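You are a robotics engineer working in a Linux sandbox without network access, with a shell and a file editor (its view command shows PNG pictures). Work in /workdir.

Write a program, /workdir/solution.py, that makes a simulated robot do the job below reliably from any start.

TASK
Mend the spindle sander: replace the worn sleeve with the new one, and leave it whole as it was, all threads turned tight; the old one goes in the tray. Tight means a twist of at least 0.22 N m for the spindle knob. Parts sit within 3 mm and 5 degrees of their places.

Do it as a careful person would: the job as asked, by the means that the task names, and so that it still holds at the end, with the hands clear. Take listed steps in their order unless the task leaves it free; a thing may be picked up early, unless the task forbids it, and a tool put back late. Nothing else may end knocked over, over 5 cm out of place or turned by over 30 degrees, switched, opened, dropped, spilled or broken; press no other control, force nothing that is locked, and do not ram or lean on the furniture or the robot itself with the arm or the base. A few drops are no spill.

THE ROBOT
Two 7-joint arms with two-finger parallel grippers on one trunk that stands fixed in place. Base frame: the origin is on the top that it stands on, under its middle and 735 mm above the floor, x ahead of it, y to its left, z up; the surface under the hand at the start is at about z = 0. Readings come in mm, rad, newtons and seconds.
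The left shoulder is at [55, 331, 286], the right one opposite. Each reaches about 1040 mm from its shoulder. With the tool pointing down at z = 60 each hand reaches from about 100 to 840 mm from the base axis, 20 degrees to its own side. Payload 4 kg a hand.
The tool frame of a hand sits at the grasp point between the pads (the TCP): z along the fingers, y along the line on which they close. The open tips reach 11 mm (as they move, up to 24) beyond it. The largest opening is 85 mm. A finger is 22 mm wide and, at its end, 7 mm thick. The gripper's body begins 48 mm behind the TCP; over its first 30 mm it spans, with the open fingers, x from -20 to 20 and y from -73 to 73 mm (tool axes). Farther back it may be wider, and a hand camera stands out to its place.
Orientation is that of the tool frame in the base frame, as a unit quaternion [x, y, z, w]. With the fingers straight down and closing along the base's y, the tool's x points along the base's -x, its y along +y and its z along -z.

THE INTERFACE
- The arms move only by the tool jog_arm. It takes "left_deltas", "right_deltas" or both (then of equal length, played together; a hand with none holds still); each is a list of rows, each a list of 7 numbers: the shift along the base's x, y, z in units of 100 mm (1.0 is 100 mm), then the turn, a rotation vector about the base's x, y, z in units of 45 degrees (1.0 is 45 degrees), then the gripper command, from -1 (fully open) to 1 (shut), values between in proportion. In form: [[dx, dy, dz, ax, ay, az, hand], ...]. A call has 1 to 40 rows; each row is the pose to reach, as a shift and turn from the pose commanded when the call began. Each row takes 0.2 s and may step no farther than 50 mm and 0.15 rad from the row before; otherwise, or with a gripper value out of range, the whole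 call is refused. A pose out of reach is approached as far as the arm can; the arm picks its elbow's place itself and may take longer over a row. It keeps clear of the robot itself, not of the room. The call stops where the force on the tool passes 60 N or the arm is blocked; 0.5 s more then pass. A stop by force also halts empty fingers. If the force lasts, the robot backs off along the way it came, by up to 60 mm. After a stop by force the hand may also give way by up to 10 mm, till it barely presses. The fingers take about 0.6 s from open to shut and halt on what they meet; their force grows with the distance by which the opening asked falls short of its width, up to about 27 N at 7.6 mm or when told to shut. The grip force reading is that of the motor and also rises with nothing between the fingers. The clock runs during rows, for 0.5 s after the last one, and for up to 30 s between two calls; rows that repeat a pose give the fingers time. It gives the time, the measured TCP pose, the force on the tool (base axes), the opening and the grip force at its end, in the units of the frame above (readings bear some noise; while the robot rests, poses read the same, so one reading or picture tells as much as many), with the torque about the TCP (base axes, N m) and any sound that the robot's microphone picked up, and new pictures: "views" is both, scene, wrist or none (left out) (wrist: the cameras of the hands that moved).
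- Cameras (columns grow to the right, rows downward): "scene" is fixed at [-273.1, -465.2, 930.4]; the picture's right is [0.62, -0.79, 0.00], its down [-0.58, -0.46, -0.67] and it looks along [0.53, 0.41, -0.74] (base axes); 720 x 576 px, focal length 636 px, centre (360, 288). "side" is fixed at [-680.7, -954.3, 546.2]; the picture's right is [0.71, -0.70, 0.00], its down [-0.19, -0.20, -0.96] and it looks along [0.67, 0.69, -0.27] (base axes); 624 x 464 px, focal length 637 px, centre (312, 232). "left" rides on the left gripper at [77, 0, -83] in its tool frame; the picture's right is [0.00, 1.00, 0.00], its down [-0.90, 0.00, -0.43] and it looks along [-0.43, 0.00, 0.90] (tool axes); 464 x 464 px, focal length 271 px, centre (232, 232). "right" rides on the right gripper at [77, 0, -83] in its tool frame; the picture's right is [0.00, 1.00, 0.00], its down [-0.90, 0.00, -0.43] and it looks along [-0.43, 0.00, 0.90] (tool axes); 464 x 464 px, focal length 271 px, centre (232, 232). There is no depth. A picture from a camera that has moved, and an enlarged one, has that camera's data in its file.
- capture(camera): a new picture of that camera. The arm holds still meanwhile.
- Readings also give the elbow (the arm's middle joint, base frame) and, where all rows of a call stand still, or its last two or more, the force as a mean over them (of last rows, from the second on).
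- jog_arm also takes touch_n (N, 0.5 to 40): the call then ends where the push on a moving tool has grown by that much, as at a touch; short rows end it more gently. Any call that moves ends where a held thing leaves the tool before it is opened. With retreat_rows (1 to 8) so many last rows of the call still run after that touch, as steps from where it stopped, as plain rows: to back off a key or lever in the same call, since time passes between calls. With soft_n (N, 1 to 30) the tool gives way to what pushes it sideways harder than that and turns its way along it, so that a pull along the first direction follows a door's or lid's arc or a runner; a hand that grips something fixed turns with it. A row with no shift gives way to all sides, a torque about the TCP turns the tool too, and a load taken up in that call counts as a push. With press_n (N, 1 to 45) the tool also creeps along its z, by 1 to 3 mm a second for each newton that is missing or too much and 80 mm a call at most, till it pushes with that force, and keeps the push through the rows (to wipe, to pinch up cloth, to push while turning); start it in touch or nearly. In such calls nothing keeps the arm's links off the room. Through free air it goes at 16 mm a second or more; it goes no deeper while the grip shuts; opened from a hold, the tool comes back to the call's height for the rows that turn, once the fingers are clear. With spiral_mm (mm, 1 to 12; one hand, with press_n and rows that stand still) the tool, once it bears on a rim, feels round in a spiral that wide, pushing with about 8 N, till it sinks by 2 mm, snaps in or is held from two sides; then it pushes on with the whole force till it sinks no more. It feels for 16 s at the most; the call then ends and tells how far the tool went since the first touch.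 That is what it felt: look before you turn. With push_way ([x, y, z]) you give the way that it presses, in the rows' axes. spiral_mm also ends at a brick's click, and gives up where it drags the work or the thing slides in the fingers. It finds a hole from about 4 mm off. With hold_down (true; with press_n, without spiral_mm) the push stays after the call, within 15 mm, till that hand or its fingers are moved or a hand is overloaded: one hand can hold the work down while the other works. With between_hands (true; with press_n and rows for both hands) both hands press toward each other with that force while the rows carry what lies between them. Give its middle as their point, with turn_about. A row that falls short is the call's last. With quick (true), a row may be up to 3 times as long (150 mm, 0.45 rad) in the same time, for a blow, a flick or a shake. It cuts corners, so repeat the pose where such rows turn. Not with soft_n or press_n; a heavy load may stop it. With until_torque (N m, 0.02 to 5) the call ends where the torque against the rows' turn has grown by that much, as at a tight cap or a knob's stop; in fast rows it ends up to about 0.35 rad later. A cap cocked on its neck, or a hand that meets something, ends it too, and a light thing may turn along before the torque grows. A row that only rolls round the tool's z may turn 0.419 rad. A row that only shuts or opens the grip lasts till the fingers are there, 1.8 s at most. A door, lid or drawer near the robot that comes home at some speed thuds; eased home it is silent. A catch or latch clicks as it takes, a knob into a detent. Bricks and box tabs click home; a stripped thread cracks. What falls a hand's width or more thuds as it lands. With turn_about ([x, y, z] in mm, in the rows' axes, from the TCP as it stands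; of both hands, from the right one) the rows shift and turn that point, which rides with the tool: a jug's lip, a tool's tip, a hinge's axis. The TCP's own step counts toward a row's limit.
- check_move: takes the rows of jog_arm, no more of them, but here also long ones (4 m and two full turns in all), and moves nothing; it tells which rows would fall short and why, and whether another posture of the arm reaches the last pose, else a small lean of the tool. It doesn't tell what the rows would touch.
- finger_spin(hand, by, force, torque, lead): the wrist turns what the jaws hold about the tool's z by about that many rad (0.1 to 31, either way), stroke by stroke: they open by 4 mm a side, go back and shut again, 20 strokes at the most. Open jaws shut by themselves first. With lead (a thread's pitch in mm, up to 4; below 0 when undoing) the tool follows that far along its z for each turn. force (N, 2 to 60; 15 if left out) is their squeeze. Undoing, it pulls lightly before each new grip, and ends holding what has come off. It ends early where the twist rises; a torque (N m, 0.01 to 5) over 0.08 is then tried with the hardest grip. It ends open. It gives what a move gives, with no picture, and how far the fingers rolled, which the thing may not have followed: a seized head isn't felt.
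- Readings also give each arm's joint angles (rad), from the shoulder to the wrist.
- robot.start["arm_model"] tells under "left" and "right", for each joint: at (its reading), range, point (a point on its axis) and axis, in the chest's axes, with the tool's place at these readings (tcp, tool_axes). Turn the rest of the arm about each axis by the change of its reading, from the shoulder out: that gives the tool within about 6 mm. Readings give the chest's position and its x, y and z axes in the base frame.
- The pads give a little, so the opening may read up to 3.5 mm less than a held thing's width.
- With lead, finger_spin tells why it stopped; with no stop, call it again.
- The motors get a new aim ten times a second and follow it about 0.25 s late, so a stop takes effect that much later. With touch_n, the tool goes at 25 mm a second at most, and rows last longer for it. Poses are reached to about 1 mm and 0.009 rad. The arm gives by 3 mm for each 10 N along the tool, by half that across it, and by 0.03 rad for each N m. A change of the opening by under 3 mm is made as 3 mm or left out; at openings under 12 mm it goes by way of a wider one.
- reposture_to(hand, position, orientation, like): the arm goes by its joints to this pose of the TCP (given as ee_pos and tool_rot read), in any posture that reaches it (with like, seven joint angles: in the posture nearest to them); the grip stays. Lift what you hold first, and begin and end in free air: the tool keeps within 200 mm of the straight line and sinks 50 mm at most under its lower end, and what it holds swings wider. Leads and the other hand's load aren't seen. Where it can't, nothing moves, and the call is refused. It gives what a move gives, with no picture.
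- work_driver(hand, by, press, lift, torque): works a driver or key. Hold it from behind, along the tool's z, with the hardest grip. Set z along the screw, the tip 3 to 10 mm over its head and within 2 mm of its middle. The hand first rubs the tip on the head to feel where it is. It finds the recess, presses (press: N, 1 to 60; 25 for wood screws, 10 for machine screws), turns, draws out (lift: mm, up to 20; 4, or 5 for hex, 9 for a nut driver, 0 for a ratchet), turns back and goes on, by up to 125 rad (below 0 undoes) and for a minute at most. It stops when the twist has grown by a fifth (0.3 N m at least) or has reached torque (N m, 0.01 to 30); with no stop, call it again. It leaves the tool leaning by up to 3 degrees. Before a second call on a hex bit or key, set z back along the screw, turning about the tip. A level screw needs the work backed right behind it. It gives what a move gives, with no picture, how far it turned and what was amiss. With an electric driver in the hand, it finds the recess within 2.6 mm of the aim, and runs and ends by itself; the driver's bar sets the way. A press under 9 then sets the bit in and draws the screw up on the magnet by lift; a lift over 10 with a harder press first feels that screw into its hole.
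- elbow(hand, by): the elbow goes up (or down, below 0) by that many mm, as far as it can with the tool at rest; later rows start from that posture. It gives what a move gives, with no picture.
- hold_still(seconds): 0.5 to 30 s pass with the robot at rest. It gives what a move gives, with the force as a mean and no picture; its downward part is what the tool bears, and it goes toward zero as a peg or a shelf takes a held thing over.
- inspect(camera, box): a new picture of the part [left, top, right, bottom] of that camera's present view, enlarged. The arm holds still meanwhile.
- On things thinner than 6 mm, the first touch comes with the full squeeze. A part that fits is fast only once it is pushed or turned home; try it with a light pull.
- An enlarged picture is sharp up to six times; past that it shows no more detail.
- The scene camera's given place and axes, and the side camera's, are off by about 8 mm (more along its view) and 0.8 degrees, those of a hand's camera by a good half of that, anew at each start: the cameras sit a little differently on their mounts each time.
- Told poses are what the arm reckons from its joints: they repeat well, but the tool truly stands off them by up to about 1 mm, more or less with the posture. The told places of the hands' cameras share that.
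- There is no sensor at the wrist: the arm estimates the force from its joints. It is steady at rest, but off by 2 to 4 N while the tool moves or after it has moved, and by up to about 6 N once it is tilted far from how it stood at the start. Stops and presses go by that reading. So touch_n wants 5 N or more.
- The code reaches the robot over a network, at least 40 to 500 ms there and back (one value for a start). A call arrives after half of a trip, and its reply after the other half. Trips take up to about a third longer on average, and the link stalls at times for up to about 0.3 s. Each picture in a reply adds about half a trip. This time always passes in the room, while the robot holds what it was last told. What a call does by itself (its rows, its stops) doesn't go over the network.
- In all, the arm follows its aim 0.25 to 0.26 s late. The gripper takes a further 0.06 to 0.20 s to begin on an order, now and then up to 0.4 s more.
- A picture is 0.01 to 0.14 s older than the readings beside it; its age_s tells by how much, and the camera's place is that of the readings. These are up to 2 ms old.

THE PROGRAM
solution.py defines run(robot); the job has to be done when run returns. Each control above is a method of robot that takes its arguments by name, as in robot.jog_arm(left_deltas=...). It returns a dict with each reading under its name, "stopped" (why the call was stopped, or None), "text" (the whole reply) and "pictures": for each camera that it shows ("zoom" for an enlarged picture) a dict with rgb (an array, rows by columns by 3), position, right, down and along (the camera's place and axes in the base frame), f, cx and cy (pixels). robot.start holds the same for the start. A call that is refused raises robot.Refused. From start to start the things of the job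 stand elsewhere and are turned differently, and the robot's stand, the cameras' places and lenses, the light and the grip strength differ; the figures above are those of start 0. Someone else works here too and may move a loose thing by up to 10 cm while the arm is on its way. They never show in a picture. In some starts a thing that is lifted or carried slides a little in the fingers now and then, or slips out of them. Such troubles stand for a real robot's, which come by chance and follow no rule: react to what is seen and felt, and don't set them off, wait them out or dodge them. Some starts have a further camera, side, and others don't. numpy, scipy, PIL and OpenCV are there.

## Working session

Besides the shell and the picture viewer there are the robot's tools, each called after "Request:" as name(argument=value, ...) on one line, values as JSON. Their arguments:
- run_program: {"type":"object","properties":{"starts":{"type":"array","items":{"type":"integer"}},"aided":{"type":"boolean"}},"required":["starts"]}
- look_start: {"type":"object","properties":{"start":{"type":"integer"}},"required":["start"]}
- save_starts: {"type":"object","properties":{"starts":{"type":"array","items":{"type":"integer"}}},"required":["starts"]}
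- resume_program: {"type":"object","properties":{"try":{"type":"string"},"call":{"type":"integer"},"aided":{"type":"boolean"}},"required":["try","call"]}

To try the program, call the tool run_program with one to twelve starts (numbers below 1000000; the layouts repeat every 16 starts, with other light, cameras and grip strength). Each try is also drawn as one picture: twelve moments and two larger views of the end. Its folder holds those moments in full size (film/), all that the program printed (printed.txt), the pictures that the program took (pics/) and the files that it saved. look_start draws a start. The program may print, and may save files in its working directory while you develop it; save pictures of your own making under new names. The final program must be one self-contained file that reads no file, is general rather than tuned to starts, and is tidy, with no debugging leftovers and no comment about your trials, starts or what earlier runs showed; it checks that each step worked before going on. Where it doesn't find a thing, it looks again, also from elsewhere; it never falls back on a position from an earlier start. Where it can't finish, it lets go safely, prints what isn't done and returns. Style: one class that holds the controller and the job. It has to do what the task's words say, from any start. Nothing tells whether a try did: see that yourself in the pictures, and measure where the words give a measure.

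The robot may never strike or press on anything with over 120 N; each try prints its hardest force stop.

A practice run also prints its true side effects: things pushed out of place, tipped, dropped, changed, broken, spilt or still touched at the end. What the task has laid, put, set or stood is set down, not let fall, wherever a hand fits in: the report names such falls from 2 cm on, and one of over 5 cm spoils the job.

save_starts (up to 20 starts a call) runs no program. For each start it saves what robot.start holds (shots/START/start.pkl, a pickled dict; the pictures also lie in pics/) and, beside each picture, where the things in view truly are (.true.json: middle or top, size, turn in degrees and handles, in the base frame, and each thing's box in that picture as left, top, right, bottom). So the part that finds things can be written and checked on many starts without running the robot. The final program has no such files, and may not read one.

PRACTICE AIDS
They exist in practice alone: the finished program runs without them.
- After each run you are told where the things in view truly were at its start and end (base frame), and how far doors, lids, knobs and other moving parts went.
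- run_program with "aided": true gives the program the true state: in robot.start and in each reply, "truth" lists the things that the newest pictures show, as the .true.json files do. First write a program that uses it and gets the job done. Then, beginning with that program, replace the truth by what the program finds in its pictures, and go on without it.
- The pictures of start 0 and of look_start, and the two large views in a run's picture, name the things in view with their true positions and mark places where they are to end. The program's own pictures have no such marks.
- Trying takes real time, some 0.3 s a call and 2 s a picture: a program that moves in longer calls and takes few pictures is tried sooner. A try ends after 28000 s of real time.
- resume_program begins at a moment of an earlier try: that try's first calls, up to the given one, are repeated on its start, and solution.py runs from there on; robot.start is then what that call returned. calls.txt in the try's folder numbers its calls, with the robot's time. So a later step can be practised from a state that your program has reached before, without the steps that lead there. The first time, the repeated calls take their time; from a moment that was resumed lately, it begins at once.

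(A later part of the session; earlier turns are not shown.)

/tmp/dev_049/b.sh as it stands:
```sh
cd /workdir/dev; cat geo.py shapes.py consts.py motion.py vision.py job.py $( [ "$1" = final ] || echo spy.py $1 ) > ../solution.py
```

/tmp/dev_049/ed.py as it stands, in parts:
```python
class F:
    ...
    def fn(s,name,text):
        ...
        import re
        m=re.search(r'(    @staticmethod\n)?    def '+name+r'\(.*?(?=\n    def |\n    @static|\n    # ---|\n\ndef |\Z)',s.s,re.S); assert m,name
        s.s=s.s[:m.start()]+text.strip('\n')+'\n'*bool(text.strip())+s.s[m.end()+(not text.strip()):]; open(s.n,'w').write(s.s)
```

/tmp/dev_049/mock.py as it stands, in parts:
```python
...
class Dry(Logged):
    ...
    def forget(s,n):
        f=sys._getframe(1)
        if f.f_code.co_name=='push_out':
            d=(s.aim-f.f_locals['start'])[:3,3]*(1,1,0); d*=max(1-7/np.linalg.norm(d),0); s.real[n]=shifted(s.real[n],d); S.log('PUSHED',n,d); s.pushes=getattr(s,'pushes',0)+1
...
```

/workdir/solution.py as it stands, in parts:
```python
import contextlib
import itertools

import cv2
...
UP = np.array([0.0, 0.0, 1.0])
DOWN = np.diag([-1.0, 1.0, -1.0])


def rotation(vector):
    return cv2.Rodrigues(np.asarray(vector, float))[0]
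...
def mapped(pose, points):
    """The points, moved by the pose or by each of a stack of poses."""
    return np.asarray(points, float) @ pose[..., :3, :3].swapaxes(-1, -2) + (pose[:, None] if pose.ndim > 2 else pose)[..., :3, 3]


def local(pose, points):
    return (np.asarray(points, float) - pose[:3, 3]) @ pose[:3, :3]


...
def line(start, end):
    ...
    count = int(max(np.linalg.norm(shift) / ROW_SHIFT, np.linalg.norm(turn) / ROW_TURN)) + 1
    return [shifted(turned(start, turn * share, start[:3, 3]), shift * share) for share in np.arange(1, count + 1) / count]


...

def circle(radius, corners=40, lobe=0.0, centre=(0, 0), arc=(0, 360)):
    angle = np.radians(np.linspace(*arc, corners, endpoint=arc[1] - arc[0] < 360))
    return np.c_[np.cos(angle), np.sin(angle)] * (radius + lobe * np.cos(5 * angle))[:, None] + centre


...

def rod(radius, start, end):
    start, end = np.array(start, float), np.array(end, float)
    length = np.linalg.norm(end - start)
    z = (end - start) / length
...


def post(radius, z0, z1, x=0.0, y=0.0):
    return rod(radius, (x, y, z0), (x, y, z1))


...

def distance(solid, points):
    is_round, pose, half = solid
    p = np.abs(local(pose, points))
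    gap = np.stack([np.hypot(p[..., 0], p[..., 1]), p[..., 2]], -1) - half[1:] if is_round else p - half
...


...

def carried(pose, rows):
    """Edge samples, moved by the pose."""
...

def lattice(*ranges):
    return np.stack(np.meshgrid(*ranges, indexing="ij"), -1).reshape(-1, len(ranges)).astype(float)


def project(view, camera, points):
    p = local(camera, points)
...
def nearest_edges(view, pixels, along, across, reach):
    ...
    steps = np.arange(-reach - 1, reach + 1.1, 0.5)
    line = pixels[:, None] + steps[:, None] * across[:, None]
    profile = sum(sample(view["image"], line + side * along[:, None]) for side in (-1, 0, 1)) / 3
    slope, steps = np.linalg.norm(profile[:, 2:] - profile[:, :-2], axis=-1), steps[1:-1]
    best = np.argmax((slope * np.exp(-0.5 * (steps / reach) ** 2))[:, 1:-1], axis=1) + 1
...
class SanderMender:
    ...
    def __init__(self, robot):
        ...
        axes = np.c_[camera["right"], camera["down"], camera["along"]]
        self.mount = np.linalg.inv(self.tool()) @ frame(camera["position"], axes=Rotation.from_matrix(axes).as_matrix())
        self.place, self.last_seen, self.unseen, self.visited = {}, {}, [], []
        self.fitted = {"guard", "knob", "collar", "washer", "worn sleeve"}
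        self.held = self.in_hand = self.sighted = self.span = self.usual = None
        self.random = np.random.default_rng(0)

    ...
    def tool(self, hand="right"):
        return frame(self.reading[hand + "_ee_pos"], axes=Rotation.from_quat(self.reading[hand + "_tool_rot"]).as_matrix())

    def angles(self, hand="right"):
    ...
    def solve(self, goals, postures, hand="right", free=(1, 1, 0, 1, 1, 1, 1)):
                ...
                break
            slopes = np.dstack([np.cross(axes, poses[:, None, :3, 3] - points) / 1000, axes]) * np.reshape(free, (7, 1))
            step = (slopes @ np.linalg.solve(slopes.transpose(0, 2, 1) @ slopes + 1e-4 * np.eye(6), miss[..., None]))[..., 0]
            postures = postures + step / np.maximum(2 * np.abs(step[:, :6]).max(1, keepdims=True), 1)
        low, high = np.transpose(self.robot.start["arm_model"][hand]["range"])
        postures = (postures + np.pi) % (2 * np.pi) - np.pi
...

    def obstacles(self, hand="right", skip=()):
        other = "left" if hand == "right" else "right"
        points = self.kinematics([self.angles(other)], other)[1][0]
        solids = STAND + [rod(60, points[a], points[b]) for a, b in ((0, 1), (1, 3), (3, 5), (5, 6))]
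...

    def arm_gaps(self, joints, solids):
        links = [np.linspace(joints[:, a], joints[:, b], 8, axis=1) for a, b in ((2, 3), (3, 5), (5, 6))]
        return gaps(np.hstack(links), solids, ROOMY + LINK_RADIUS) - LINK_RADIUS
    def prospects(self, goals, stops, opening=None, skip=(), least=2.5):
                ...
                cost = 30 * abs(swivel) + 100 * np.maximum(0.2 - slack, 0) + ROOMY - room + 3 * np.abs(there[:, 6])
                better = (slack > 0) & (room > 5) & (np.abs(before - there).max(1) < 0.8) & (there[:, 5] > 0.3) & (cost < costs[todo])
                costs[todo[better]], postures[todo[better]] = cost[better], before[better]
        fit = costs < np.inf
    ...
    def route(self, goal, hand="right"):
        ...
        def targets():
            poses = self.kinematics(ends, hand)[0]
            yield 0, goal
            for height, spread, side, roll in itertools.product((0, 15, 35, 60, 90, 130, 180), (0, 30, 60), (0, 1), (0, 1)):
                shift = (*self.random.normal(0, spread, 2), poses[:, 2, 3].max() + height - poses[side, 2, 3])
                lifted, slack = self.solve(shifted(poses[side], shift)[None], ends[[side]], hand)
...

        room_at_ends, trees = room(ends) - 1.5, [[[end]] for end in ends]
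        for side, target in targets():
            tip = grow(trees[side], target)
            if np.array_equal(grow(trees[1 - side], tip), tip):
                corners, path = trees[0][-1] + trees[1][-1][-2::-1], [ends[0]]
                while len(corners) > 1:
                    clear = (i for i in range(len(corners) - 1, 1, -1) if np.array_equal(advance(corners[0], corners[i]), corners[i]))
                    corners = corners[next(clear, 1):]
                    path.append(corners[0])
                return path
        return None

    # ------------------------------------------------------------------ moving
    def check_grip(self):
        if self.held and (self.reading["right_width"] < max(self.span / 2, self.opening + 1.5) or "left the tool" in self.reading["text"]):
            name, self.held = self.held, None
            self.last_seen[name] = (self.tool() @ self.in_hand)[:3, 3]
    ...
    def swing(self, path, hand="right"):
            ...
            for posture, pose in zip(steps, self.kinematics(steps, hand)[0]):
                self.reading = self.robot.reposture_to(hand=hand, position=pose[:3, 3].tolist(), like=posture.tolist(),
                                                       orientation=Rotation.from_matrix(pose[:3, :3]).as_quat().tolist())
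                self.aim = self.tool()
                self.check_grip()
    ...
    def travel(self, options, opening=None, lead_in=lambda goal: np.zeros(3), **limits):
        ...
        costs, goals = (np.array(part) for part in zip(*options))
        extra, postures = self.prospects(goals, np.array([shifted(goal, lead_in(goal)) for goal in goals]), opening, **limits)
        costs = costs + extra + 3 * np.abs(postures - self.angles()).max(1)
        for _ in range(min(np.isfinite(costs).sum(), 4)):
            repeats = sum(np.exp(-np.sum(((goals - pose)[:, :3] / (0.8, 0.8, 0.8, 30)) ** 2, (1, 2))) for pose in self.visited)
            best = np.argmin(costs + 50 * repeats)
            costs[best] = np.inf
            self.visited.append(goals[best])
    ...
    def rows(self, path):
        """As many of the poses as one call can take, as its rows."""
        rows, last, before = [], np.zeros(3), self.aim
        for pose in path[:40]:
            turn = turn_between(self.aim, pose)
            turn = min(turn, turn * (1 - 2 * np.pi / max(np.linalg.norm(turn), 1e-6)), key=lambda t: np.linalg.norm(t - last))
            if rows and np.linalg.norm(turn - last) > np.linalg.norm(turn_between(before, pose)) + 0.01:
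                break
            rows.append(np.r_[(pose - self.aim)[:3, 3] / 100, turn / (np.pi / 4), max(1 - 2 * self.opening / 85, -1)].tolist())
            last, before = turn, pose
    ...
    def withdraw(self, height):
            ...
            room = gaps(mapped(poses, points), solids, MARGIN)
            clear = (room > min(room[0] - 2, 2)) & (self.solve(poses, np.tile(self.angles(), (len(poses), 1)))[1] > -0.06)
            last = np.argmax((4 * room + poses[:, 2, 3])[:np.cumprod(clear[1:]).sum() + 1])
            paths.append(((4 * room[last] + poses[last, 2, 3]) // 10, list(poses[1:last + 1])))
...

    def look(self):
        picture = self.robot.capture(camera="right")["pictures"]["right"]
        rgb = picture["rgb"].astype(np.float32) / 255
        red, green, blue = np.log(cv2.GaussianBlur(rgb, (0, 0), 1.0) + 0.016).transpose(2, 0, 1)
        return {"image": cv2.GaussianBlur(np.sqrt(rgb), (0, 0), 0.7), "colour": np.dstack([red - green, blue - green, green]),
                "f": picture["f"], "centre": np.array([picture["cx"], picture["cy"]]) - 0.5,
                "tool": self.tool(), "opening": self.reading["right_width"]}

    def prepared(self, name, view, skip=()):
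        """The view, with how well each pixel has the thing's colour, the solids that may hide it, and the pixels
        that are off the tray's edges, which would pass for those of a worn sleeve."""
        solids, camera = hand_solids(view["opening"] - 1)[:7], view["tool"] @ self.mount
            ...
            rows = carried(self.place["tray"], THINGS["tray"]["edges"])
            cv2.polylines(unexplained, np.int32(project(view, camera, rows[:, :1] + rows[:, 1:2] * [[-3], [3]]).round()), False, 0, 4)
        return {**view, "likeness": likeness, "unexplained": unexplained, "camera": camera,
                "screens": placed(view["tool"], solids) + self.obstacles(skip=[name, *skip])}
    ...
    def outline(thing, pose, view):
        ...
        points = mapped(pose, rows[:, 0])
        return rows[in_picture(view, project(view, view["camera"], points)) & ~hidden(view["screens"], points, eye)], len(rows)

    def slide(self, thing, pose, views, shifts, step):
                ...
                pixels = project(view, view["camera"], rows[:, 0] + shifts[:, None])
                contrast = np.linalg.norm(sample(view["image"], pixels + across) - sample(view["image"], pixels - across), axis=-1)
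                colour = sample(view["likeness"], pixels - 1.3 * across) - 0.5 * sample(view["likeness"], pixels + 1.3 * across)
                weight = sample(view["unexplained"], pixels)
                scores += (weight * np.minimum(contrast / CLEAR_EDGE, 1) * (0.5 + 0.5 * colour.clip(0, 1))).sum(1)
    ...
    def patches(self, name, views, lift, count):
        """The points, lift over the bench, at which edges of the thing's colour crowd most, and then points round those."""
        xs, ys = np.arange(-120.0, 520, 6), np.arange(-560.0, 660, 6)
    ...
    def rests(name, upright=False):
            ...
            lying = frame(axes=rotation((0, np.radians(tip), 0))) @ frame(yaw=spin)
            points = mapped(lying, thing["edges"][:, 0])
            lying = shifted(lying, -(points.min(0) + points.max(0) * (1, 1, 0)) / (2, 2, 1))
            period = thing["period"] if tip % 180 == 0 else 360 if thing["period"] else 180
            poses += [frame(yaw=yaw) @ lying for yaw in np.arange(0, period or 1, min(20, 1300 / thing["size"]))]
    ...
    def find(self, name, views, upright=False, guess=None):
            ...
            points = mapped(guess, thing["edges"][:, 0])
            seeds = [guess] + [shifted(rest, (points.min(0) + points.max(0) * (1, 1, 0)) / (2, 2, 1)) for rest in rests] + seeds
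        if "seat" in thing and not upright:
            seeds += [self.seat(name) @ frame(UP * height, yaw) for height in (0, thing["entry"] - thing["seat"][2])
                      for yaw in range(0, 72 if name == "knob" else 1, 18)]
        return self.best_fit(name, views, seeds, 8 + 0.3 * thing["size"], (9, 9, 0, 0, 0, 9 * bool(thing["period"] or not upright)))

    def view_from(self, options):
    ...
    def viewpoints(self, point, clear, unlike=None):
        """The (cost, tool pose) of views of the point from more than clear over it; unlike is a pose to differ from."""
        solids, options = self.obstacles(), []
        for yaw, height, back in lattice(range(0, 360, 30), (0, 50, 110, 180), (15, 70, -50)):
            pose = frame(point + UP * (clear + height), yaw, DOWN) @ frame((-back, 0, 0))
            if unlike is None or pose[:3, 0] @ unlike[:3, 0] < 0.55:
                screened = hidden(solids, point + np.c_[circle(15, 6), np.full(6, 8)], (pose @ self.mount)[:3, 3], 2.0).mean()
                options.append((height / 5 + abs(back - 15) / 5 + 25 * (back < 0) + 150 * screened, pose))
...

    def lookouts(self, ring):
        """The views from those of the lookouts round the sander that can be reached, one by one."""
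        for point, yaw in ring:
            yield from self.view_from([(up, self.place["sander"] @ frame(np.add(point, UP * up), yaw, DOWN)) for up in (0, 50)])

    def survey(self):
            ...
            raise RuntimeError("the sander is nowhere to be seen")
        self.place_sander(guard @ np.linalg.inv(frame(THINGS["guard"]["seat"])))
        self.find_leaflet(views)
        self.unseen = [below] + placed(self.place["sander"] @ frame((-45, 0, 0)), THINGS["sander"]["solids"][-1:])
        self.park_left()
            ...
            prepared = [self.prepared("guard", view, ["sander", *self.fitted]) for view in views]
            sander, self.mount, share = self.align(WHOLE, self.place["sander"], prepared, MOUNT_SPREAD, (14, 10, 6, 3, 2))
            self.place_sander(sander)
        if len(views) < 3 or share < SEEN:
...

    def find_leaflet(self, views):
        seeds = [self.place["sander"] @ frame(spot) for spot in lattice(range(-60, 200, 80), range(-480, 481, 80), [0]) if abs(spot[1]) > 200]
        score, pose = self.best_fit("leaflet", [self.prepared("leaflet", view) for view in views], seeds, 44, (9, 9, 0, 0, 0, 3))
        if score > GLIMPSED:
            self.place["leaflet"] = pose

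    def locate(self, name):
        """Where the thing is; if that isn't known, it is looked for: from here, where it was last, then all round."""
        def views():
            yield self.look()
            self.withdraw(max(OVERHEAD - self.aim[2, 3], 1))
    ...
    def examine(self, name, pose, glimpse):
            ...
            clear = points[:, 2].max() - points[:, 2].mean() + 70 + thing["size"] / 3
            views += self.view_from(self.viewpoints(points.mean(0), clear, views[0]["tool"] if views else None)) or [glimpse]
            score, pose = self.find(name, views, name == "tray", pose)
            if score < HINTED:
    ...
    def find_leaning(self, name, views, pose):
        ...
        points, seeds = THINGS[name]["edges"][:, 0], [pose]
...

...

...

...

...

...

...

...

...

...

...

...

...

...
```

```bash
cd /workdir/dev; export OMP_NUM_THREADS=1 OPENBLAS_NUM_THREADS=1; sh b.sh; python3 mock.py 1 7 9 > /tmp/before.txt 2>&1; cp /tmp/mock/log.txt /tmp/before_log.txt; cp ../solution.py /tmp/sol_before.py
python3 - <<'E'
from ed import F
g=F('geo')
g.rep('''import contextlib
import itertools
''','''"""Replaces the worn sleeve of a spindle sander.

The right hand takes off the guard, the knob, the collar and the washer, puts the worn sleeve in the tray, and puts
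the new sleeve and the other parts on. Things are found by fitting their outlines to the pictures of that hand's
camera, and they are seated by feel. Lengths are in mm; a pose is a 4 x 4 matrix in the base frame.
"""
import contextlib
import itertools
''')
g.rep('''DOWN = np.diag([-1.0, 1.0, -1.0])


def rotation''','''DOWN = np.diag([-1.0, 1.0, -1.0])  # the axes of a tool whose fingers point down


# ---------------------------------------------------------------------- poses

def rotation''')
g.rep('''    return np.asarray(points, float) @ pose[..., :3, :3].swapaxes(-1, -2) + (pose[:, None] if pose.ndim > 2 else pose)[..., :3, 3]
''','''    origin = pose[:, None, :3, 3] if pose.ndim > 2 else pose[:3, 3]
    return np.asarray(points, float) @ pose[..., :3, :3].swapaxes(-1, -2) + origin
''')
g.rep('''def local(pose, points):
''','''def local(pose, points):
    """The points in the pose's own frame."""
''')
g.rep('''    return [shifted(turned(start, turn * share, start[:3, 3]), shift * share) for share in np.arange(1, count + 1) / count]
''','''    shares = np.arange(1, count + 1) / count
    return [shifted(turned(start, turn * share, start[:3, 3]), shift * share) for share in shares]
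''')
g.rep('''def circle(radius, corners=40, lobe=0.0, centre=(0, 0), arc=(0, 360)):
''','''# ---------------------------------------------------------------------- shapes

def lattice(*ranges):
    """All combinations of the values in the ranges, as rows."""
    return np.stack(np.meshgrid(*ranges, indexing="ij"), -1).reshape(-1, len(ranges)).astype(float)


def circle(radius, corners=40, lobe=0.0, centre=(0, 0), arc=(0, 360)):
    """Points on a circle or an arc of it; with lobe, on a star of five round lobes."""
''')
g.rep('''def lattice(*ranges):
    return np.stack(np.meshgrid(*ranges, indexing="ij"), -1).reshape(-1, len(ranges)).astype(float)


def project(''','''# ---------------------------------------------------------------------- pictures

def project(''')
g.rep('''def rod(radius, start, end):
''','''def rod(radius, start, end):
    """The cylinder from start to end."""
''')
g.rep('''def post(radius, z0, z1, x=0.0, y=0.0):
''','''def post(radius, z0, z1, x=0.0, y=0.0):
    """An upright cylinder."""
''')
g.rep('''def distance(solid, points):
''','''def distance(solid, points):
    """How far the points lie outside the solid; inside, that is negative."""
''')
g.rep('''    line = pixels[:, None] + steps[:, None] * across[:, None]
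    profile = sum(sample(view["image"], line + side * along[:, None]) for side in (-1, 0, 1)) / 3
''','''    cuts = pixels[:, None] + steps[:, None] * across[:, None]
    profile = sum(sample(view["image"], cuts + side * along[:, None]) for side in (-1, 0, 1)) / 3
''')
open('shapes.py','w').write('''

# ---------------------------------------------------------------------- the hand and the things

def tip_reach(opening):
    """How far the fingertips reach beyond the TCP at that opening."""
    return 24 - 57 * (1 - np.sqrt(1 - ((opening / 2 - 6) / 57) ** 2))


def hand_solids(opening):
    """The gripper in its tool frame; the first seven solids are those that its camera can see."""
    half, tip = opening / 2, tip_reach(opening)
    fingers = [block(-x, x, side * (half + y0), side * (half + y1), tip - z0, tip - z1) for side in (-1, 1)
               for x, y0, y1, z0, z1 in ((11, 0, 7, 38, 0), (11, 7, 13, 38, 5), (19, 1, 33, 66, 38))]
    body = [block(-19, 19, -72, 72, -98, -48), post(39, -200, -92), block(-56, -30, -19, 19, -116, -74)]
    camera = [block(58, 98, -14, 14, -122, -76), block(36, 84, -46, 46, -162, -136)]
    knuckles = [block(-19, 19, side * half * 0.75, side * half, -48, -28) for side in (-1, 1)]
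    return fingers + body + camera + knuckles


def ring(radius, bore, height):
    """The entry in THINGS for a plain ring or tube."""
    return {"solids": [post(radius, 0, height)],
            "edges": np.vstack([edges(circle(radius), 0, height), edges(circle(bore, 24), 0, height, hole=True)]),
            "radius": radius, "height": height, "size": max(2 * radius, height), "period": 0}


# Each thing has its own frame, with z up from its foot. The sander's is on the bench under the spindle,
# with x toward the guard's pins; the bench and the wall behind it count among its solids.
PLATE, PINS = 104.5, 64.0  # half the plate's width; the pins' distance from the spindle
PLATE_TOP, PIN_TOP, DRUM_TOP, SPINDLE_TOP, TRAY_FLOOR = 32.0, 52.0, 112.0, 144.0, 6.0
BENCH = (-228.0, 256.0, -620.0, 520.0)
PITCH = 1.5
WALL = block(BENCH[1], 600, -2000, 2000, -60, 2000)
BOARD = frame((-96, 0, 0), axes=rotation((0, -np.radians(59), 0)))
ROOF = np.vstack([[[6.2, -25], [6.2, 25]], circle(20, 6, centre=(-70, 5), arc=(90, 180)),
                  circle(20, 6, centre=(-70, -5), arc=(180, 270))])
HUB = edges(circle(11, 24), 0, 14)

# "grip" is the TCP's height over the foot and the width between the pads. "squeeze" is how much farther the fingers
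# shut on a thing that their full force would press out of round. "seat" is the foot's place on the sander, "entry"
# the height at which it first meets its spindle, drum or pins. "period" is the turn after which it looks the same.
SLEEVE = {**ring(21.2, 19, 74.2), "grip": (69, 41), "squeeze": 4, "seat": (0, 0, 36), "entry": DRUM_TOP - 2}
THINGS = {
    "sander": {
        "solids": [block(-PLATE, PLATE, -PLATE, PLATE, 0, PLATE_TOP), block(*BENCH, -60, 0),
                   post(18.5, PLATE_TOP, DRUM_TOP), post(6, DRUM_TOP, SPINDLE_TOP), post(26, PLATE_TOP, 36),
                   block(PINS - 3, PINS + 3, -15, 15, 0, PIN_TOP), WALL],
        "edges": edges(rectangle(-PLATE, PLATE, -PLATE, PLATE), PLATE_TOP - 1, PLATE_TOP, 5)[::2]},
    "guard": {
        "solids": [block(-66, 6, -25, 25, 134, 137), block(-5, 5, -25, 25, 28, 134), block(-26, 26, -25, 25, 0, 28),
                   post(25, 134, 137, x=-65), block(-80, -5, -18, 18, 118, 134)],
        "edges": np.vstack([edges(ROOF, 134, 137), edges(rectangle(-5, 5, -25, 25), 28, 134, 5),
                            edges(rectangle(-26, 26, -25, 25), 0, 28, 5)]),
        "radius": 36, "height": 137, "size": 137, "period": 360,
        "grip": (118, 50), "seat": (PINS, 0, PLATE_TOP), "entry": PIN_TOP},
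    "knob": {
        "solids": [post(20, 14, 26), post(11, 0, 14)],
        "edges": np.vstack([edges(circle(17.75, 60, lobe=2.9), 14.3, 25.7), HUB[HUB[:, 0, 2] < 14],
                            edges(circle(7.3, 24), 0, 0, hole=True)[1::2], edges(circle(4.7, 24), 0, 0)[1::2]]),
        "radius": 20, "height": 26, "size": 40, "period": 72,
        "grip": (31, 39), "seat": (0, 0, 134), "entry": SPINDLE_TOP - 1},
    "collar": {**ring(12.8, 6.6, 14.2), "grip": (25.3, 26), "seat": (0, 0, 120), "entry": SPINDLE_TOP},
    "washer": {**ring(23, 6.6, 8.3), "grip": (22.7, 46), "seat": (0, 0, DRUM_TOP), "entry": SPINDLE_TOP},
    "worn sleeve": SLEEVE,
    "new sleeve": SLEEVE,
    "tray": {
        "solids": [block(-75, 75, -60, 60, 0, TRAY_FLOOR), block(-75, -69, -60, 60, 0, 35),
                   block(69, 75, -60, 60, 0, 35), block(-75, 75, -60, -54, 0, 35), block(-75, 75, 54, 60, 0, 35)],
        "edges": np.vstack([edges(rectangle(-75, 75, -60, 60), 0, 35, 6),
                            edges(rectangle(-69, 69, -54, 54), TRAY_FLOOR, 35, 6, hole=True)]),
        "height": 35, "size": 150, "period": 180},
    "leaflet": {
        "solids": [*placed(BOARD, [block(0, 309, -210, 210, -12, 0), block(0, 190, -210, 210, -70, 0)]),
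                   block(-10, 96, -210, 210, 0, 130)],
        "edges": carried(BOARD, edges(rectangle(0, 309, -210, 210), -1, 0, 10)[::2]),
        "height": 265, "size": 420, "period": 360},
}
GUARD_SEAT = frame(THINGS["guard"]["seat"])
WHOLE_SANDER = {
    "solids": THINGS["sander"]["solids"] + placed(GUARD_SEAT, THINGS["guard"]["solids"]) + [post(23, 36, 160)],
    "edges": np.vstack([THINGS["sander"]["edges"], carried(GUARD_SEAT, THINGS["guard"]["edges"])])}

# A colour is a range of log(red / green), log(blue / green) and log(green).
STEEL = ((-0.08, -0.22, -1.1), (0.11, 0.05, 0.2))
YELLOW = ((0.08, -4.0, -1.6), (0.45, -0.56, 0.2))
COLOURS = {"guard": YELLOW, "collar": YELLOW, "washer": STEEL, "leaflet": STEEL,
           "knob": ((-0.1, -0.25, -5.0), (0.14, 0.1, -0.95)),
           "new sleeve": ((0.45, -0.9, -4.0), (4.0, 0.15, 0.2)),
           "worn sleeve": ((0.04, -0.4, -1.5), (0.17, -0.17, -0.5)),
           "tray": ((0.05, -0.45, -0.7), (0.17, -0.2, 0.2))}
COLOUR_FRINGE = np.array([0.06, 0.08, 0.25], np.float32)

# How a thing can come to rest: turns about its own z, then about its y, in degrees. The first is upright.
RESTS = {"guard": [(0, 0), (0, -64.5), (0, 90), (0, 100.4), (90, 90), (-90, 90), (0, 180)],
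         "knob": [(0, 0), (0, 180), (18, 54.5), (54, 54.5), (18, 90), (54, 90)],
         "collar": [(0, 0), (0, 90)], "worn sleeve": [(0, 0), (0, 90)], "new sleeve": [(0, 0), (0, 90)]}
# How far from upright a thing may be let go and still rocks back onto its foot, in degrees.
ROCKS_BACK = {"guard": 14, "knob": 16, "collar": 30, "washer": 20, "new sleeve": 15, "worn sleeve": 15}
# The slants at which a thing can be laid on the way to standing up, in degrees.
HALFWAY = {"guard": [90], "knob": [54.5, 105]}
# Where else the pads may take a thing: the width, the line on which they close (None: any across its z), the points.
BY_ITS_ENDS = (74, (0, 0, 1), [(0, 0, 37)])
SITES = {"guard": [(50, (0, 1, 0), [(0, 0, 55), (0, 0, 85), (0, 0, 112), (-25, 0, 132), (-55, 0, 132)]),
                   (10, (1, 0, 0), lattice([0], (-10, 10), (55, 80)))],
         "knob": [(39, None, [(0, 0, 19), (0, 0, 15)])],
         "collar": [(26, None, [(0, 0, 7)]), (14, (0, 0, 1), [(0, 0, 7)])],
         "washer": [(46, None, [(0, 0, 6.5)])],
         "worn sleeve": [(41, None, [(0, 0, 37)]), BY_ITS_ENDS],
         "new sleeve": [(41, None, [(0, 0, 17), (0, 0, 57)]), BY_ITS_ENDS]}
''')
open('consts.py','w').write('''
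# ---------------------------------------------------------------------- the robot and how it works

# The robot's own mast and the feet of its arms. The arms keep in front of the mast.
STAND = [post(54, 0, 50, x=10), post(45, 50, 100, x=10), block(-125, 72, -30, 30, 88, 122),
         rod(22, (-15, 0, 115), (-175, 0, 900)), post(52, 0, 340, 60, 330), post(52, 0, 340, 60, -330),
         *placed(frame((-15, 0, 115), axes=rotation((0, -0.2, 0))), [block(-900, 0, -15, 15, -100, 900)])]
SHOULDER = np.array([60.0, -330.0, 286.0])
HOME = np.array([1.1, 0.3, 0, 1.4, 0, 1.4, 0])  # the right arm's posture from which others are solved
SWIVEL = np.array([0.7, 0, 1, 0, 0, 0, 0])  # the change of posture that swings its elbow
PARKED = (-1.0, 0.04, 0, 1.36, 0, 1.74)  # the left arm's posture, out of the way
LEVERS = np.array([550, 600, 400, 500, 330, 330, 100])  # about how far the hand goes for a rad of each joint
JOINT_MARGIN = np.array([0.2, 0.2, 0.2, 0.09, 0.2, 0.1, 0.25])
LINK_RADIUS = 48.0
MARGIN, ROOMY = 12.0, 25.0  # the room that a way needs, and beyond which more is no better
ROW_SHIFT, ROW_TURN, ROLL_RATE = 12.0, 0.13, 0.2  # mm and rad for each row
PLAY = 19.0  # how much wider than a thing the fingers open
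NARROW, PUSH = 14.0, 35.0  # the opening and the length of a push
TOUCH, FIRM = 7.0, (14.0, 14.0, 20.0)  # N, for a touch and for seating a part that sticks
TIGHT = 0.45  # N m
OFFSETS = [(0, 0), (0, 0), (2, 0), (-2, 0), (0, 2), (0, -2)]  # where a part that doesn't go on is tried next
UPRIGHT, STEEPEST = 8.0, 72.0  # degrees: the most tilt of a standing thing, the most lean of the hand

FAINT_EDGE, CLEAR_EDGE = 0.018, 0.1  # contrasts
PLAIN, SEEN, GLIMPSED, HINTED = 0.65, 0.5, 0.4, 0.23  # scores of a fitted outline
MOUNT_SPREAD = (9, 9, 0, 0, 0, 3, 5, 5, 5, 0.5, 0.5, 0.5)  # how far the sander and the camera's mount may be off
OVERHEAD = 240.0
# Where the hand looks from: first in the base frame, then as (point, heading) in the sander's.
FIRST_LOOKS = [(260, 50, 400), (220, 90, 440), (260, -60, 430), (200, 20, 440), (260, 50, 400)]
RING = [((20, 40, 300), -90), ((-20, -110, 330), -150), ((-10, 0, 290), -180), ((0, 0, 300), -255),
        ((10, 120, 340), -150), ((60, 0, 300), 0)]
WIDE_RING = [((60, 250, 280), -60), ((-20, 230, 300), -180), ((110, -20, 300), -250), ((100, -60, 330), 60),
             ((-60, -130, 330), -270)]
''')

m=F('motion')
m.rep('''        self.place, self.last_seen, self.unseen, self.visited = {}, {}, [], []
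        self.fitted = {"guard", "knob", "collar", "washer", "worn sleeve"}
        self.held = self.in_hand = self.sighted = self.span = self.usual = None
''','''        self.place = {}  # the poses of the things that are known and not held
        self.last_seen = {}  # the points at which things were lost
        self.unseen = []  # solids that fill the room not yet looked at
        self.visited = []  # the tool poses gone for in this step of the job
        self.fitted = {"guard", "knob", "collar", "washer", "worn sleeve"}
        self.held = self.span = None  # the thing in the hand, and its width there
        self.in_hand = self.sighted = None  # its pose in the tool frame, as reckoned and as last seen
        self.usual = None  # whether it is held by its usual grasp
''')
m.rep('''        self.mount = np.linalg.inv(self.tool()) @ frame(camera["position"], axes=Rotation.from_matrix(axes).as_matrix())
''','''        eye = frame(camera["position"], axes=Rotation.from_matrix(axes).as_matrix())
        self.mount = np.linalg.inv(self.tool()) @ eye
''')
m.rep('''        return frame(self.reading[hand + "_ee_pos"], axes=Rotation.from_quat(self.reading[hand + "_tool_rot"]).as_matrix())
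''','''        axes = Rotation.from_quat(self.reading[hand + "_tool_rot"]).as_matrix()
        return frame(self.reading[hand + "_ee_pos"], axes=axes)
''')
m.rep('''            slopes = np.dstack([np.cross(axes, poses[:, None, :3, 3] - points) / 1000, axes]) * np.reshape(free, (7, 1))
            step = (slopes @ np.linalg.solve(slopes.transpose(0, 2, 1) @ slopes + 1e-4 * np.eye(6), miss[..., None]))[..., 0]
''','''            slopes = np.dstack([np.cross(axes, poses[:, None, :3, 3] - points) / 1000, axes]) * np.reshape(free, (7, 1))
            damped = slopes.transpose(0, 2, 1) @ slopes + 1e-4 * np.eye(6)
            step = (slopes @ np.linalg.solve(damped, miss[..., None]))[..., 0]
''')
m.rep('''    def obstacles(self, hand="right", skip=()):
''','''    def obstacles(self, hand="right", skip=()):
        """The solids in that hand's way: the rest of the robot, and the known things but those to skip."""
''')
m.rep('''    def arm_gaps(self, joints, solids):
''','''    @staticmethod
    def arm_gaps(joints, solids):
        """For each set of joint points, the room between the arm's links and the solids."""
''')
m.rep('''                better = (slack > 0) & (room > 5) & (np.abs(before - there).max(1) < 0.8) & (there[:, 5] > 0.3) & (cost < costs[todo])
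''','''                smooth = (np.abs(before - there).max(1) < 0.8) & (there[:, 5] > 0.3)
                better = (slack > 0) & (room > 5) & smooth & (cost < costs[todo])
''')
m.rep('''            poses = self.kinematics(ends, hand)[0]
            yield 0, goal
            for height, spread, side, roll in itertools.product((0, 15, 35, 60, 90, 130, 180), (0, 30, 60), (0, 1), (0, 1)):
''','''            poses, heights = self.kinematics(ends, hand)[0], (0, 15, 35, 60, 90, 130, 180)
            yield 0, goal
            for height, spread, side, roll in itertools.product(heights, (0, 30, 60), (0, 1), (0, 1)):
''')
m.rep('''        room_at_ends, trees = room(ends) - 1.5, [[[end]] for end in ends]
        for side, target in targets():
            tip = grow(trees[side], target)
            if np.array_equal(grow(trees[1 - side], tip), tip):
                corners, path = trees[0][-1] + trees[1][-1][-2::-1], [ends[0]]
                while len(corners) > 1:
                    clear = (i for i in range(len(corners) - 1, 1, -1) if np.array_equal(advance(corners[0], corners[i]), corners[i]))
                    corners = corners[next(clear, 1):]
                    path.append(corners[0])
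                return path
        return None
''','''        def straightened(corners):
            for last in range(len(corners) - 1, 0, -1):
                if last == 1 or np.array_equal(advance(corners[0], corners[last]), corners[last]):
                    return corners[:1] + straightened(corners[last:])
            return corners

        room_at_ends, trees = room(ends) - 1.5, [[[end]] for end in ends]
        for side, target in targets():
            tip = grow(trees[side], target)
            if np.array_equal(grow(trees[1 - side], tip), tip):
                return straightened(trees[0][-1] + trees[1][-1][-2::-1])
        return None
''')
m.rep('''        if self.held and (self.reading["right_width"] < max(self.span / 2, self.opening + 1.5) or "left the tool" in self.reading["text"]):
''','''        """Raises InterruptedError if the held thing has left the fingers."""
        if not self.held:
            return
        shut = self.reading["right_width"] < max(self.span / 2, self.opening + 1.5)
        if shut or "left the tool" in self.reading["text"]:
''')
m.rep('''                self.reading = self.robot.reposture_to(hand=hand, position=pose[:3, 3].tolist(), like=posture.tolist(),
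                                                       orientation=Rotation.from_matrix(pose[:3, :3]).as_quat().tolist())
''','''                orientation = Rotation.from_matrix(pose[:3, :3]).as_quat()
                self.reading = self.robot.reposture_to(hand=hand, position=pose[:3, 3].tolist(),
                                                       orientation=orientation.tolist(), like=posture.tolist())
''')
m.rep('''        extra, postures = self.prospects(goals, np.array([shifted(goal, lead_in(goal)) for goal in goals]), opening, **limits)
''','''        stops = np.array([shifted(goal, lead_in(goal)) for goal in goals])
        extra, postures = self.prospects(goals, stops, opening, **limits)
''')
m.rep('''            repeats = sum(np.exp(-np.sum(((goals - pose)[:, :3] / (0.8, 0.8, 0.8, 30)) ** 2, (1, 2))) for pose in self.visited)
''','''            repeats = sum(np.exp(-np.sum(((goals - pose)[:, :3] / (0.8, 0.8, 0.8, 30)) ** 2, (1, 2)))
                          for pose in self.visited)
''')
m.rep('''        rows, last, before = [], np.zeros(3), self.aim
''','''        rows, last, before, grip = [], np.zeros(3), self.aim, max(1 - 2 * self.opening / 85, -1)
''')
m.rep('''            turn = min(turn, turn * (1 - 2 * np.pi / max(np.linalg.norm(turn), 1e-6)), key=lambda t: np.linalg.norm(t - last))
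''','''            other_way = turn * (1 - 2 * np.pi / max(np.linalg.norm(turn), 1e-6))
            if np.linalg.norm(other_way - last) < np.linalg.norm(turn - last):
                turn = other_way
''')
m.rep("turn / (np.pi / 4), max(1 - 2 * self.opening / 85, -1)].tolist())","turn / (np.pi / 4), grip].tolist())")
m.rep('''            clear = (room > min(room[0] - 2, 2)) & (self.solve(poses, np.tile(self.angles(), (len(poses), 1)))[1] > -0.06)
''','''            slack = self.solve(poses, np.tile(self.angles(), (len(poses), 1)))[1]
            clear = (room > min(room[0] - 2, 2)) & (slack > -0.06)
''')

v=F('vision')
v.fn('look','''
    def look(self):
        """A view from the hand's camera: a smoothed picture, its colours, the lens, and how the hand stood."""
        picture = self.robot.capture(camera="right")["pictures"]["right"]
        rgb = picture["rgb"].astype(np.float32) / 255
        red, green, blue = np.log(cv2.GaussianBlur(rgb, (0, 0), 1.0) + 0.016).transpose(2, 0, 1)
        return {"image": cv2.GaussianBlur(np.sqrt(rgb), (0, 0), 0.7),
                "colour": np.dstack([red - green, blue - green, green]),
                "f": picture["f"], "centre": np.array([picture["cx"], picture["cy"]]) - 0.5,
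                "tool": self.tool(), "opening": self.reading["right_width"]}
''')
v.rep('''            cv2.polylines(unexplained, np.int32(project(view, camera, rows[:, :1] + rows[:, 1:2] * [[-3], [3]]).round()), False, 0, 4)
''','''            dashes = project(view, camera, rows[:, :1] + rows[:, 1:2] * [[-3], [3]])
            cv2.polylines(unexplained, np.int32(dashes.round()), False, 0, 4)
''')
v.rep('''        return rows[in_picture(view, project(view, view["camera"], points)) & ~hidden(view["screens"], points, eye)], len(rows)
''','''        shown = in_picture(view, project(view, view["camera"], points)) & ~hidden(view["screens"], points, eye)
        return rows[shown], len(rows)
''')
v.rep('''                contrast = np.linalg.norm(sample(view["image"], pixels + across) - sample(view["image"], pixels - across), axis=-1)
                colour = sample(view["likeness"], pixels - 1.3 * across) - 0.5 * sample(view["likeness"], pixels + 1.3 * across)
''','''                inside, outside = (sample(view["image"], pixels + side * across) for side in (-1, 1))
                contrast = np.linalg.norm(outside - inside, axis=-1)
                inside, outside = (sample(view["likeness"], pixels + side * across) for side in (-1.3, 1.3))
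                colour = inside - 0.5 * outside
''')
v.rep('''"""The points, lift over the bench, at which edges of the thing's colour crowd most, and then points round those."""''',
      '''"""The points, lift over the bench, at which edges of the thing's colour crowd most, and some round those."""''')
v.rep('''            seeds = [guess] + [shifted(rest, (points.min(0) + points.max(0) * (1, 1, 0)) / (2, 2, 1)) for rest in rests] + seeds
''','''            seeds = [guess] + [shifted(rest, footing(points)) for rest in rests] + seeds
''')
v.rep('''            points = mapped(lying, thing["edges"][:, 0])
            lying = shifted(lying, -(points.min(0) + points.max(0) * (1, 1, 0)) / (2, 2, 1))
''','''            lying = shifted(lying, -footing(mapped(lying, thing["edges"][:, 0])))
''')
g=F('geo')
g.rep('''def carried(pose, rows):''','''def footing(points):
    """The middle of the bottom of the box round the points."""
    return (points.min(0) + points.max(0) * (1, 1, 0)) / (2, 2, 1)


def carried(pose, rows):''')
v.rep('''        return self.best_fit(name, views, seeds, 8 + 0.3 * thing["size"], (9, 9, 0, 0, 0, 9 * bool(thing["period"] or not upright)))
''','''        spread = (9, 9, 0, 0, 0, 9 * bool(thing["period"] or not upright))
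        return self.best_fit(name, views, seeds, 8 + 0.3 * thing["size"], spread)
''')
v.rep('''        solids, options = self.obstacles(), []
''','''        solids, around, options = self.obstacles(), point + np.c_[circle(15, 6), np.full(6, 8)], []
''')
v.rep("hidden(solids, point + np.c_[circle(15, 6), np.full(6, 8)], (pose","hidden(solids, around, (pose")
v.rep('''            yield from self.view_from([(up, self.place["sander"] @ frame(np.add(point, UP * up), yaw, DOWN)) for up in (0, 50)])
''','''            pose = self.place["sander"] @ frame(point, yaw, DOWN)
            yield from self.view_from([(higher, shifted(pose, UP * higher)) for higher in (0, 50)])
''')
v.rep('''    def lookouts(self, ring):
        """The views from those of the lookouts round the sander that can be reached, one by one."""
        for point, yaw in ring:''','''    def lookouts(self, stations):
        """The views from those of the stations round the sander that can be reached, one by one."""
        for point, yaw in stations:''')
v.rep('''            sander, self.mount, share = self.align(WHOLE, self.place["sander"], prepared, MOUNT_SPREAD, (14, 10, 6, 3, 2))
''','''            sander, self.mount, share = self.align(WHOLE_SANDER, self.place["sander"], prepared, MOUNT_SPREAD,
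                                                   reaches=(14, 10, 6, 3, 2))
''')
v.rep('np.linalg.inv(frame(THINGS["guard"]["seat"]))','np.linalg.inv(GUARD_SEAT)')
v.rep('frame((-45, 0, 0)), THINGS["sander"]["solids"][-1:])','frame((-45, 0, 0)), [WALL])')
v.fn('find_leaflet','''
    def find_leaflet(self, views):
        """Looks for the leaflet to both sides of the sander, so that the arm can keep clear of it."""
        spots = lattice(range(-60, 200, 80), range(-480, 481, 80), [0])
        seeds = [self.place["sander"] @ frame(spot) for spot in spots if abs(spot[1]) > 200]
        views = [self.prepared("leaflet", view) for view in views]
        score, pose = self.best_fit("leaflet", views, seeds, 44, (9, 9, 0, 0, 0, 3))
        if score > GLIMPSED:
            self.place["leaflet"] = pose
''')
v.rep('''            views += self.view_from(self.viewpoints(points.mean(0), clear, views[0]["tool"] if views else None)) or [glimpse]
''','''            options = self.viewpoints(points.mean(0), clear, views[0]["tool"] if views else None)
            views += self.view_from(options) or [glimpse]
''')
v.rep('''"""Looks for the thing near the pose, but tipped any way, as when it leans on something. Returns (score, pose)."""''',
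      '''"""Looks for the thing near the pose but tipped any way, as if it leans on something. Returns (score, pose)."""''')

j=F('job')
j.rep('''        options = [(abs(lean), pose @ frame(UP * THINGS[name]["grip"][0], yaw, DOWN @ rotation((0, np.radians(lean), 0))))
                   for lean in ((0, 15, -15, 28, -28) if "sleeve" in name else (0,)) for yaw in yaws]
''','''        leans, site = (0, 15, -15, 28, -28) if "sleeve" in name else (0,), UP * THINGS[name]["grip"][0]
        options = [(abs(lean), pose @ frame(site, yaw, DOWN @ rotation((0, np.radians(lean), 0))))
                   for lean in leans for yaw in yaws]
''')
j.rep('''        """The (cost, tool pose) of the usual ways to take a standing thing."""''','''        """The (cost, tool pose) of the usual ways to take a standing thing. On the worn sleeve the hand leans
        outward as far as it needs to for reaching the tray."""''')
j.rep('''                    options.append((cost + abs(lean) / 4 + 60 * abs(y[2]) + depth / 2 + (site - pose[:3, 3]) @ z / 4, tool))
''','''                    cost += abs(lean) / 4 + 60 * abs(y[2]) + depth / 2 + (site - pose[:3, 3]) @ z / 4
                    options.append((cost, tool))
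''')
j.rep('''        """The cost of righting the thing, so held, at once or halfway: the hand's lean, and more if the camera comes under it."""''',
'''        """The cost of righting the thing, so held, at once or halfway: the hand's lean at the start or the end,
        and more if the camera comes under it."""''')
j.rep('''            costs.append(max(180 - tilt(tool), angle - slant + 8) + 150 * (angle - slant > STEEPEST) + 60 * underfoot + 25 * bool(costs))
''','''            lean = max(180 - tilt(tool), angle - slant + 8)
            costs.append(lean + 150 * (angle - slant > STEEPEST) + 60 * underfoot + 25 * bool(costs))
''')
j.fn('push_out','''
    def pushes(self, name):
        """The (cost, first tool pose, last tool pose) of the ways to push the thing toward the open."""
        body, solids = mapped(self.place[name], skin(THINGS[name]["solids"], 6)), self.obstacles(skip=[name])
        middle, spots = body.mean(0), np.array([spot for _, spot in self.free_spots(name)]).reshape(-1, 3)
        low, leans = body[body[:, 2] < body[:, 2].min() + 30] - middle, (-36, -18, 0, 18, 36)
        for way in np.c_[circle(1, 24), np.zeros(24)]:
            room = gaps(body + 12 * UP + np.outer((0, PUSH / 2, PUSH), way)[:, None], solids, 12.0)
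            lane = low[np.abs(low @ np.cross(UP, way)) < 12] @ way
            if len(lane) and room.min() > room[0] - 1.5:
                tips = middle + way * (lane.min() - 19)
                tips[2] = max(self.support(np.array([tips, middle]))) + 7
                cost = 3 * np.linalg.norm((spots - middle - PUSH * way)[:, :2], axis=1).min(initial=200)
                yaws = np.arange(0, 360, 90) + np.degrees(np.arctan2(way[1], way[0]))
                for yaw, x, y in lattice(yaws, leans, leans):
                    axes = rotation(np.radians((x, y, 0))) @ about(UP, yaw) @ DOWN
                    tool = frame(tips + UP * np.hypot(x, y) / 8 - axes[:, 2] * tip_reach(NARROW), axes=axes)
                    yield cost + np.hypot(x, y) / 2, tool, shifted(tool, way * (PUSH + 7))

    def push_out(self, name):
        """Pushes a thing that the fingers can't get round with their tips. Tells whether there was a way to."""
        pushes = list(self.pushes(name))
        if not pushes:
            return False
        costs, starts, ends = (np.array(part) for part in zip(*pushes))
        costs += self.prospects(ends, ends @ frame(-90 * UP), NARROW, [name])[0]
        start = self.travel(list(zip(costs, starts)), NARROW, lambda tool: -60 * tool[:3, 2])
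        if start is None:
            return False
        if not self.sink(start, way=-start[:3, 2]):
            self.play(line(self.aim, ends[np.abs(starts - start).sum((1, 2)).argmin()]), touch_n=FIRM[0])
        self.span = None
        self.forget(name)
        self.nudge(self.aim @ frame(-60 * UP))
        return True
''')
j.rep('''"""Takes the thing; one that lies or is hard to get at is first stood up in the open, unless it goes to the tray."""''',
      '''"""Takes the thing. One that lies or is hard to get at is first stood up in the open, if it is to be fitted."""''')
j.rep('''        room = np.min([distance(solid, spots + height * UP) for solid in solids for height in (20, 70, 110)], 0) - radius
''','''        room = np.min([distance(solid, spots + z * UP) for solid in solids for z in (20, 70, 110)], 0) - radius
''')
j.rep('''        probes = np.array([frame(spot + 28 * UP, heading(sander) + yaw, DOWN) for spot in spots for yaw in range(0, 360, 90)])
''','''        yaws = heading(sander) + np.arange(0, 360, 90)
        probes = np.array([frame(spot + 28 * UP, yaw, DOWN) for spot in spots for yaw in yaws])
''')
j.rep('''        guard, options = name == "guard", []
        busy = [pose[:3, 3] for other, pose in self.place.items() if other not in {"sander", "leaflet", *self.fitted}] + list(shunned)
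''','''        guard, fixed, options = name == "guard", {"sander", "leaflet", *self.fitted}, []
        busy = [pose[:3, 3] for other, pose in self.place.items() if other not in fixed] + list(shunned)
''')
j.rep('''        return [(cost, turned(pose, UP * np.radians(yaw), pose[:3, 3])) for cost, pose in options for yaw in range(0, 360, step)]
''','''        """Each of the (cost, pose) options at every heading, in steps of so many degrees."""
        turns = np.outer(np.radians(range(0, 360, step)), UP)
        return [(cost, turned(pose, turn, pose[:3, 3])) for cost, pose in options for turn in turns]
''')
j.rep('''"""The pose of the held thing, so turned, with its footprint round the origin and it or the fingers just down."""''',
      '''"""The pose of the held thing, so turned, with its foot round the origin and it or the fingers just down."""''')
j.rep('''        foot = points[points[:, 2] < points[:, 2].min() + PLATE_TOP]
        return shifted(pose, -np.r_[(foot.min(0) + foot.max(0))[:2] / 2, min(foot[:, 2].min(), fingers[:, 2].min() - 1)])
''','''        x, y, z = footing(points[points[:, 2] < points[:, 2].min() + PLATE_TOP])
        return shifted(pose, (-x, -y, -min(z, fingers[:, 2].min() - 1)))
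''')
j.rep('''        ways = [(0, np.eye(3)), (15, about(np.cross(grip[:3, 2], -UP), min(ROCKS_BACK[name], 180 - tilt(grip)))), (140, lying)]
        ways += [(80, about(pivot, tilt(lying) - slant) @ lying) for slant in HALFWAY.get(name, ()) for pivot in pivots
                 if slant < tilt(lying) - 20]
''','''        nearly = about(np.cross(grip[:3, 2], -UP), min(ROCKS_BACK[name], 180 - tilt(grip)))
        ways = [(0, np.eye(3)), (15, nearly), (140, lying)]
        ways += [(80, about(pivot, tilt(lying) - slant) @ lying) for slant in HALFWAY.get(name, ()) for pivot in pivots
                 if slant < tilt(lying) - 20]
''')
j.rep('''                options += [(extra + 3 * max(lean - 45, 0) + cost, pose) for cost, pose in self.handy(name, self.grounded(axes), places)]
''','''                extra += 3 * max(lean - 45, 0)
                options += [(extra + cost, pose) for cost, pose in self.handy(name, self.grounded(axes), places)]
''')
j.rep('''            width, ways = THINGS[name]["grip"][1], self.grasps(name, frame(rest[:3, 3] * (1, 1, 0), heading(rest)))[:24:3]
        else:
            width, ways = min(self.holds(name, rest), key=lambda hold: min((cost for cost, _ in hold[1]), default=np.inf))
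''','''            standing = frame(rest[:3, 3] * (1, 1, 0), heading(rest))
            width, ways = THINGS[name]["grip"][1], self.grasps(name, standing)[:24:3]
        else:
            width, ways = min(self.holds(name, rest), key=lambda hold: min([np.inf] + [cost for cost, _ in hold[1]]))
''')
j.rep('''            costs[todo] = np.minimum(costs[todo], cost + self.prospects(goals, goals @ frame(-60 * UP), width + PLAY)[0])
''','''            extra = self.prospects(goals, goals @ frame(-60 * UP), width + PLAY)[0]
            costs[todo] = np.minimum(costs[todo], cost + extra)
''')
j.rep('''            options = [(np.linalg.norm(mapped(tray, spot) - SHOULDER) / 10 + np.hypot(*spot[:2]) / 4, tray @ frame(spot)) for spot in spots]
''','''            costs = np.linalg.norm(mapped(tray, spots) - SHOULDER, axis=1) / 10 + np.hypot(*spots[:, :2].T) / 4
            options = [(cost, tray @ frame(spot)) for cost, spot in zip(costs, spots)]
''')
j.rep('''    def put_in_tray(self, name):
''','''    def put_in_tray(self, name):
        """Sets the held sleeve down in the tray, standing or lying as it is held, and looks that it is in."""
''')
j.rep('''"""The gripped knob pulls the hand to the spindle along the line of the pads; that corrects the sander's place."""''',
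      '''"""The gripped knob pulls the hand toward the spindle along the pads' line; that corrects the sander's place."""''')
j.rep('''    def unscrew(self):
''','''    def unscrew(self):
        """Turns the knob, stroke by stroke, till it is off its thread and in the hand."""
''')
j.rep('''    def screw_on(self, name):
''','''    def screw_on(self, name):
        """Sets the held knob on the spindle, gives it a turn, and runs it down once a pull shows that it has caught."""
''')
j.rep('''    def close_on(self, name):
''','''    def close_on(self, name):
        """Grips, and checks by the opening that the thing is between the pads."""
''')
j.rep('''    def back_off(self):
''','''    def back_off(self):
        """Takes the hand out of the work, opened if it holds nothing."""
''')
j.fn('give_up','''
    def give_up(self):
        """Sets down what the hand holds, in the open or else where it is, and takes the hand clear."""
        with contextlib.suppress(Exception):
            if self.held:
                self.stand_up(self.held)
        with contextlib.suppress(InterruptedError):
            if self.held:
                self.sink(shifted(self.aim, -UP * self.aim[2, 3]))
        self.held = None
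        self.back_off()
''')
j.rep("        except (RuntimeError, InterruptedError, self.robot.Refused) as error:\n            print(","        except Exception as error:  # whatever stops the job, the hand is to end empty and clear\n            print(")
E
sh b.sh final; awk 'length>120{sub(/^ +/,""); print FNR": "$0}' ../solution.py; sh b.sh; python3 mock.py 1 7 9 > /tmp/after.txt 2>&1; cat /tmp/before.txt /tmp/after.txt | cut -c1-170; diff <(sed -E 's/cpu=[0-9.]+//; /ROUTE/d' /tmp/before_log.txt) <(sed -E 's/cpu=[0-9.]+//; /ROUTE/d' /tmp/mock/log.txt) | head -20
```

```text
1 ok 6 581 s cpu 18 elb u -213.0 33.0 g0 25 short 0 top 163 L [ 65 347 706] {gu: [-165, 90, -7], kn: [-60, 60], co: [60, 75], wa: [-90, 165], wo: [54, 235]}
7 ok 6 551 s cpu 20 elb u -231.0 60.0 g0 25 short 0 top 171 L [ 65 347 706] {gu: [-30, -165, -6], kn: [-60, 60], co: [45, 75], wa: [-165, 30], wo: [58, 235]}
9 ok 6 575 s cpu 23 elb u -201.0 59.0 g0 25 short 0 top 249 L [ 65 347 706] {gu: [165, 60, -7], kn: [-60, -60], co: [-30, 75], wa: [-150, 45], wo: [54, 235]}
1 ok 6 581 s cpu 18 elb u -213.0 33.0 g0 25 short 0 top 163 L [ 65 347 706] {gu: [-165, 90, -7], kn: [-60, 60], co: [60, 75], wa: [-90, 165], wo: [54, 235]}
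7 ok 6 551 s cpu 18 elb u -231.0 60.0 g0 25 short 0 top 171 L [ 65 347 706] {gu: [-30, -165, -6], kn: [-60, 60], co: [45, 75], wa: [-165, 30], wo: [58, 235]}
9 ok 6 575 s cpu 22 elb u -201.0 59.0 g0 25 short 0 top 249 L [ 65 347 706] {gu: [165, 60, -7], kn: [-60, -60], co: [-30, 75], wa: [-150, 45], wo: [54, 235]}
```

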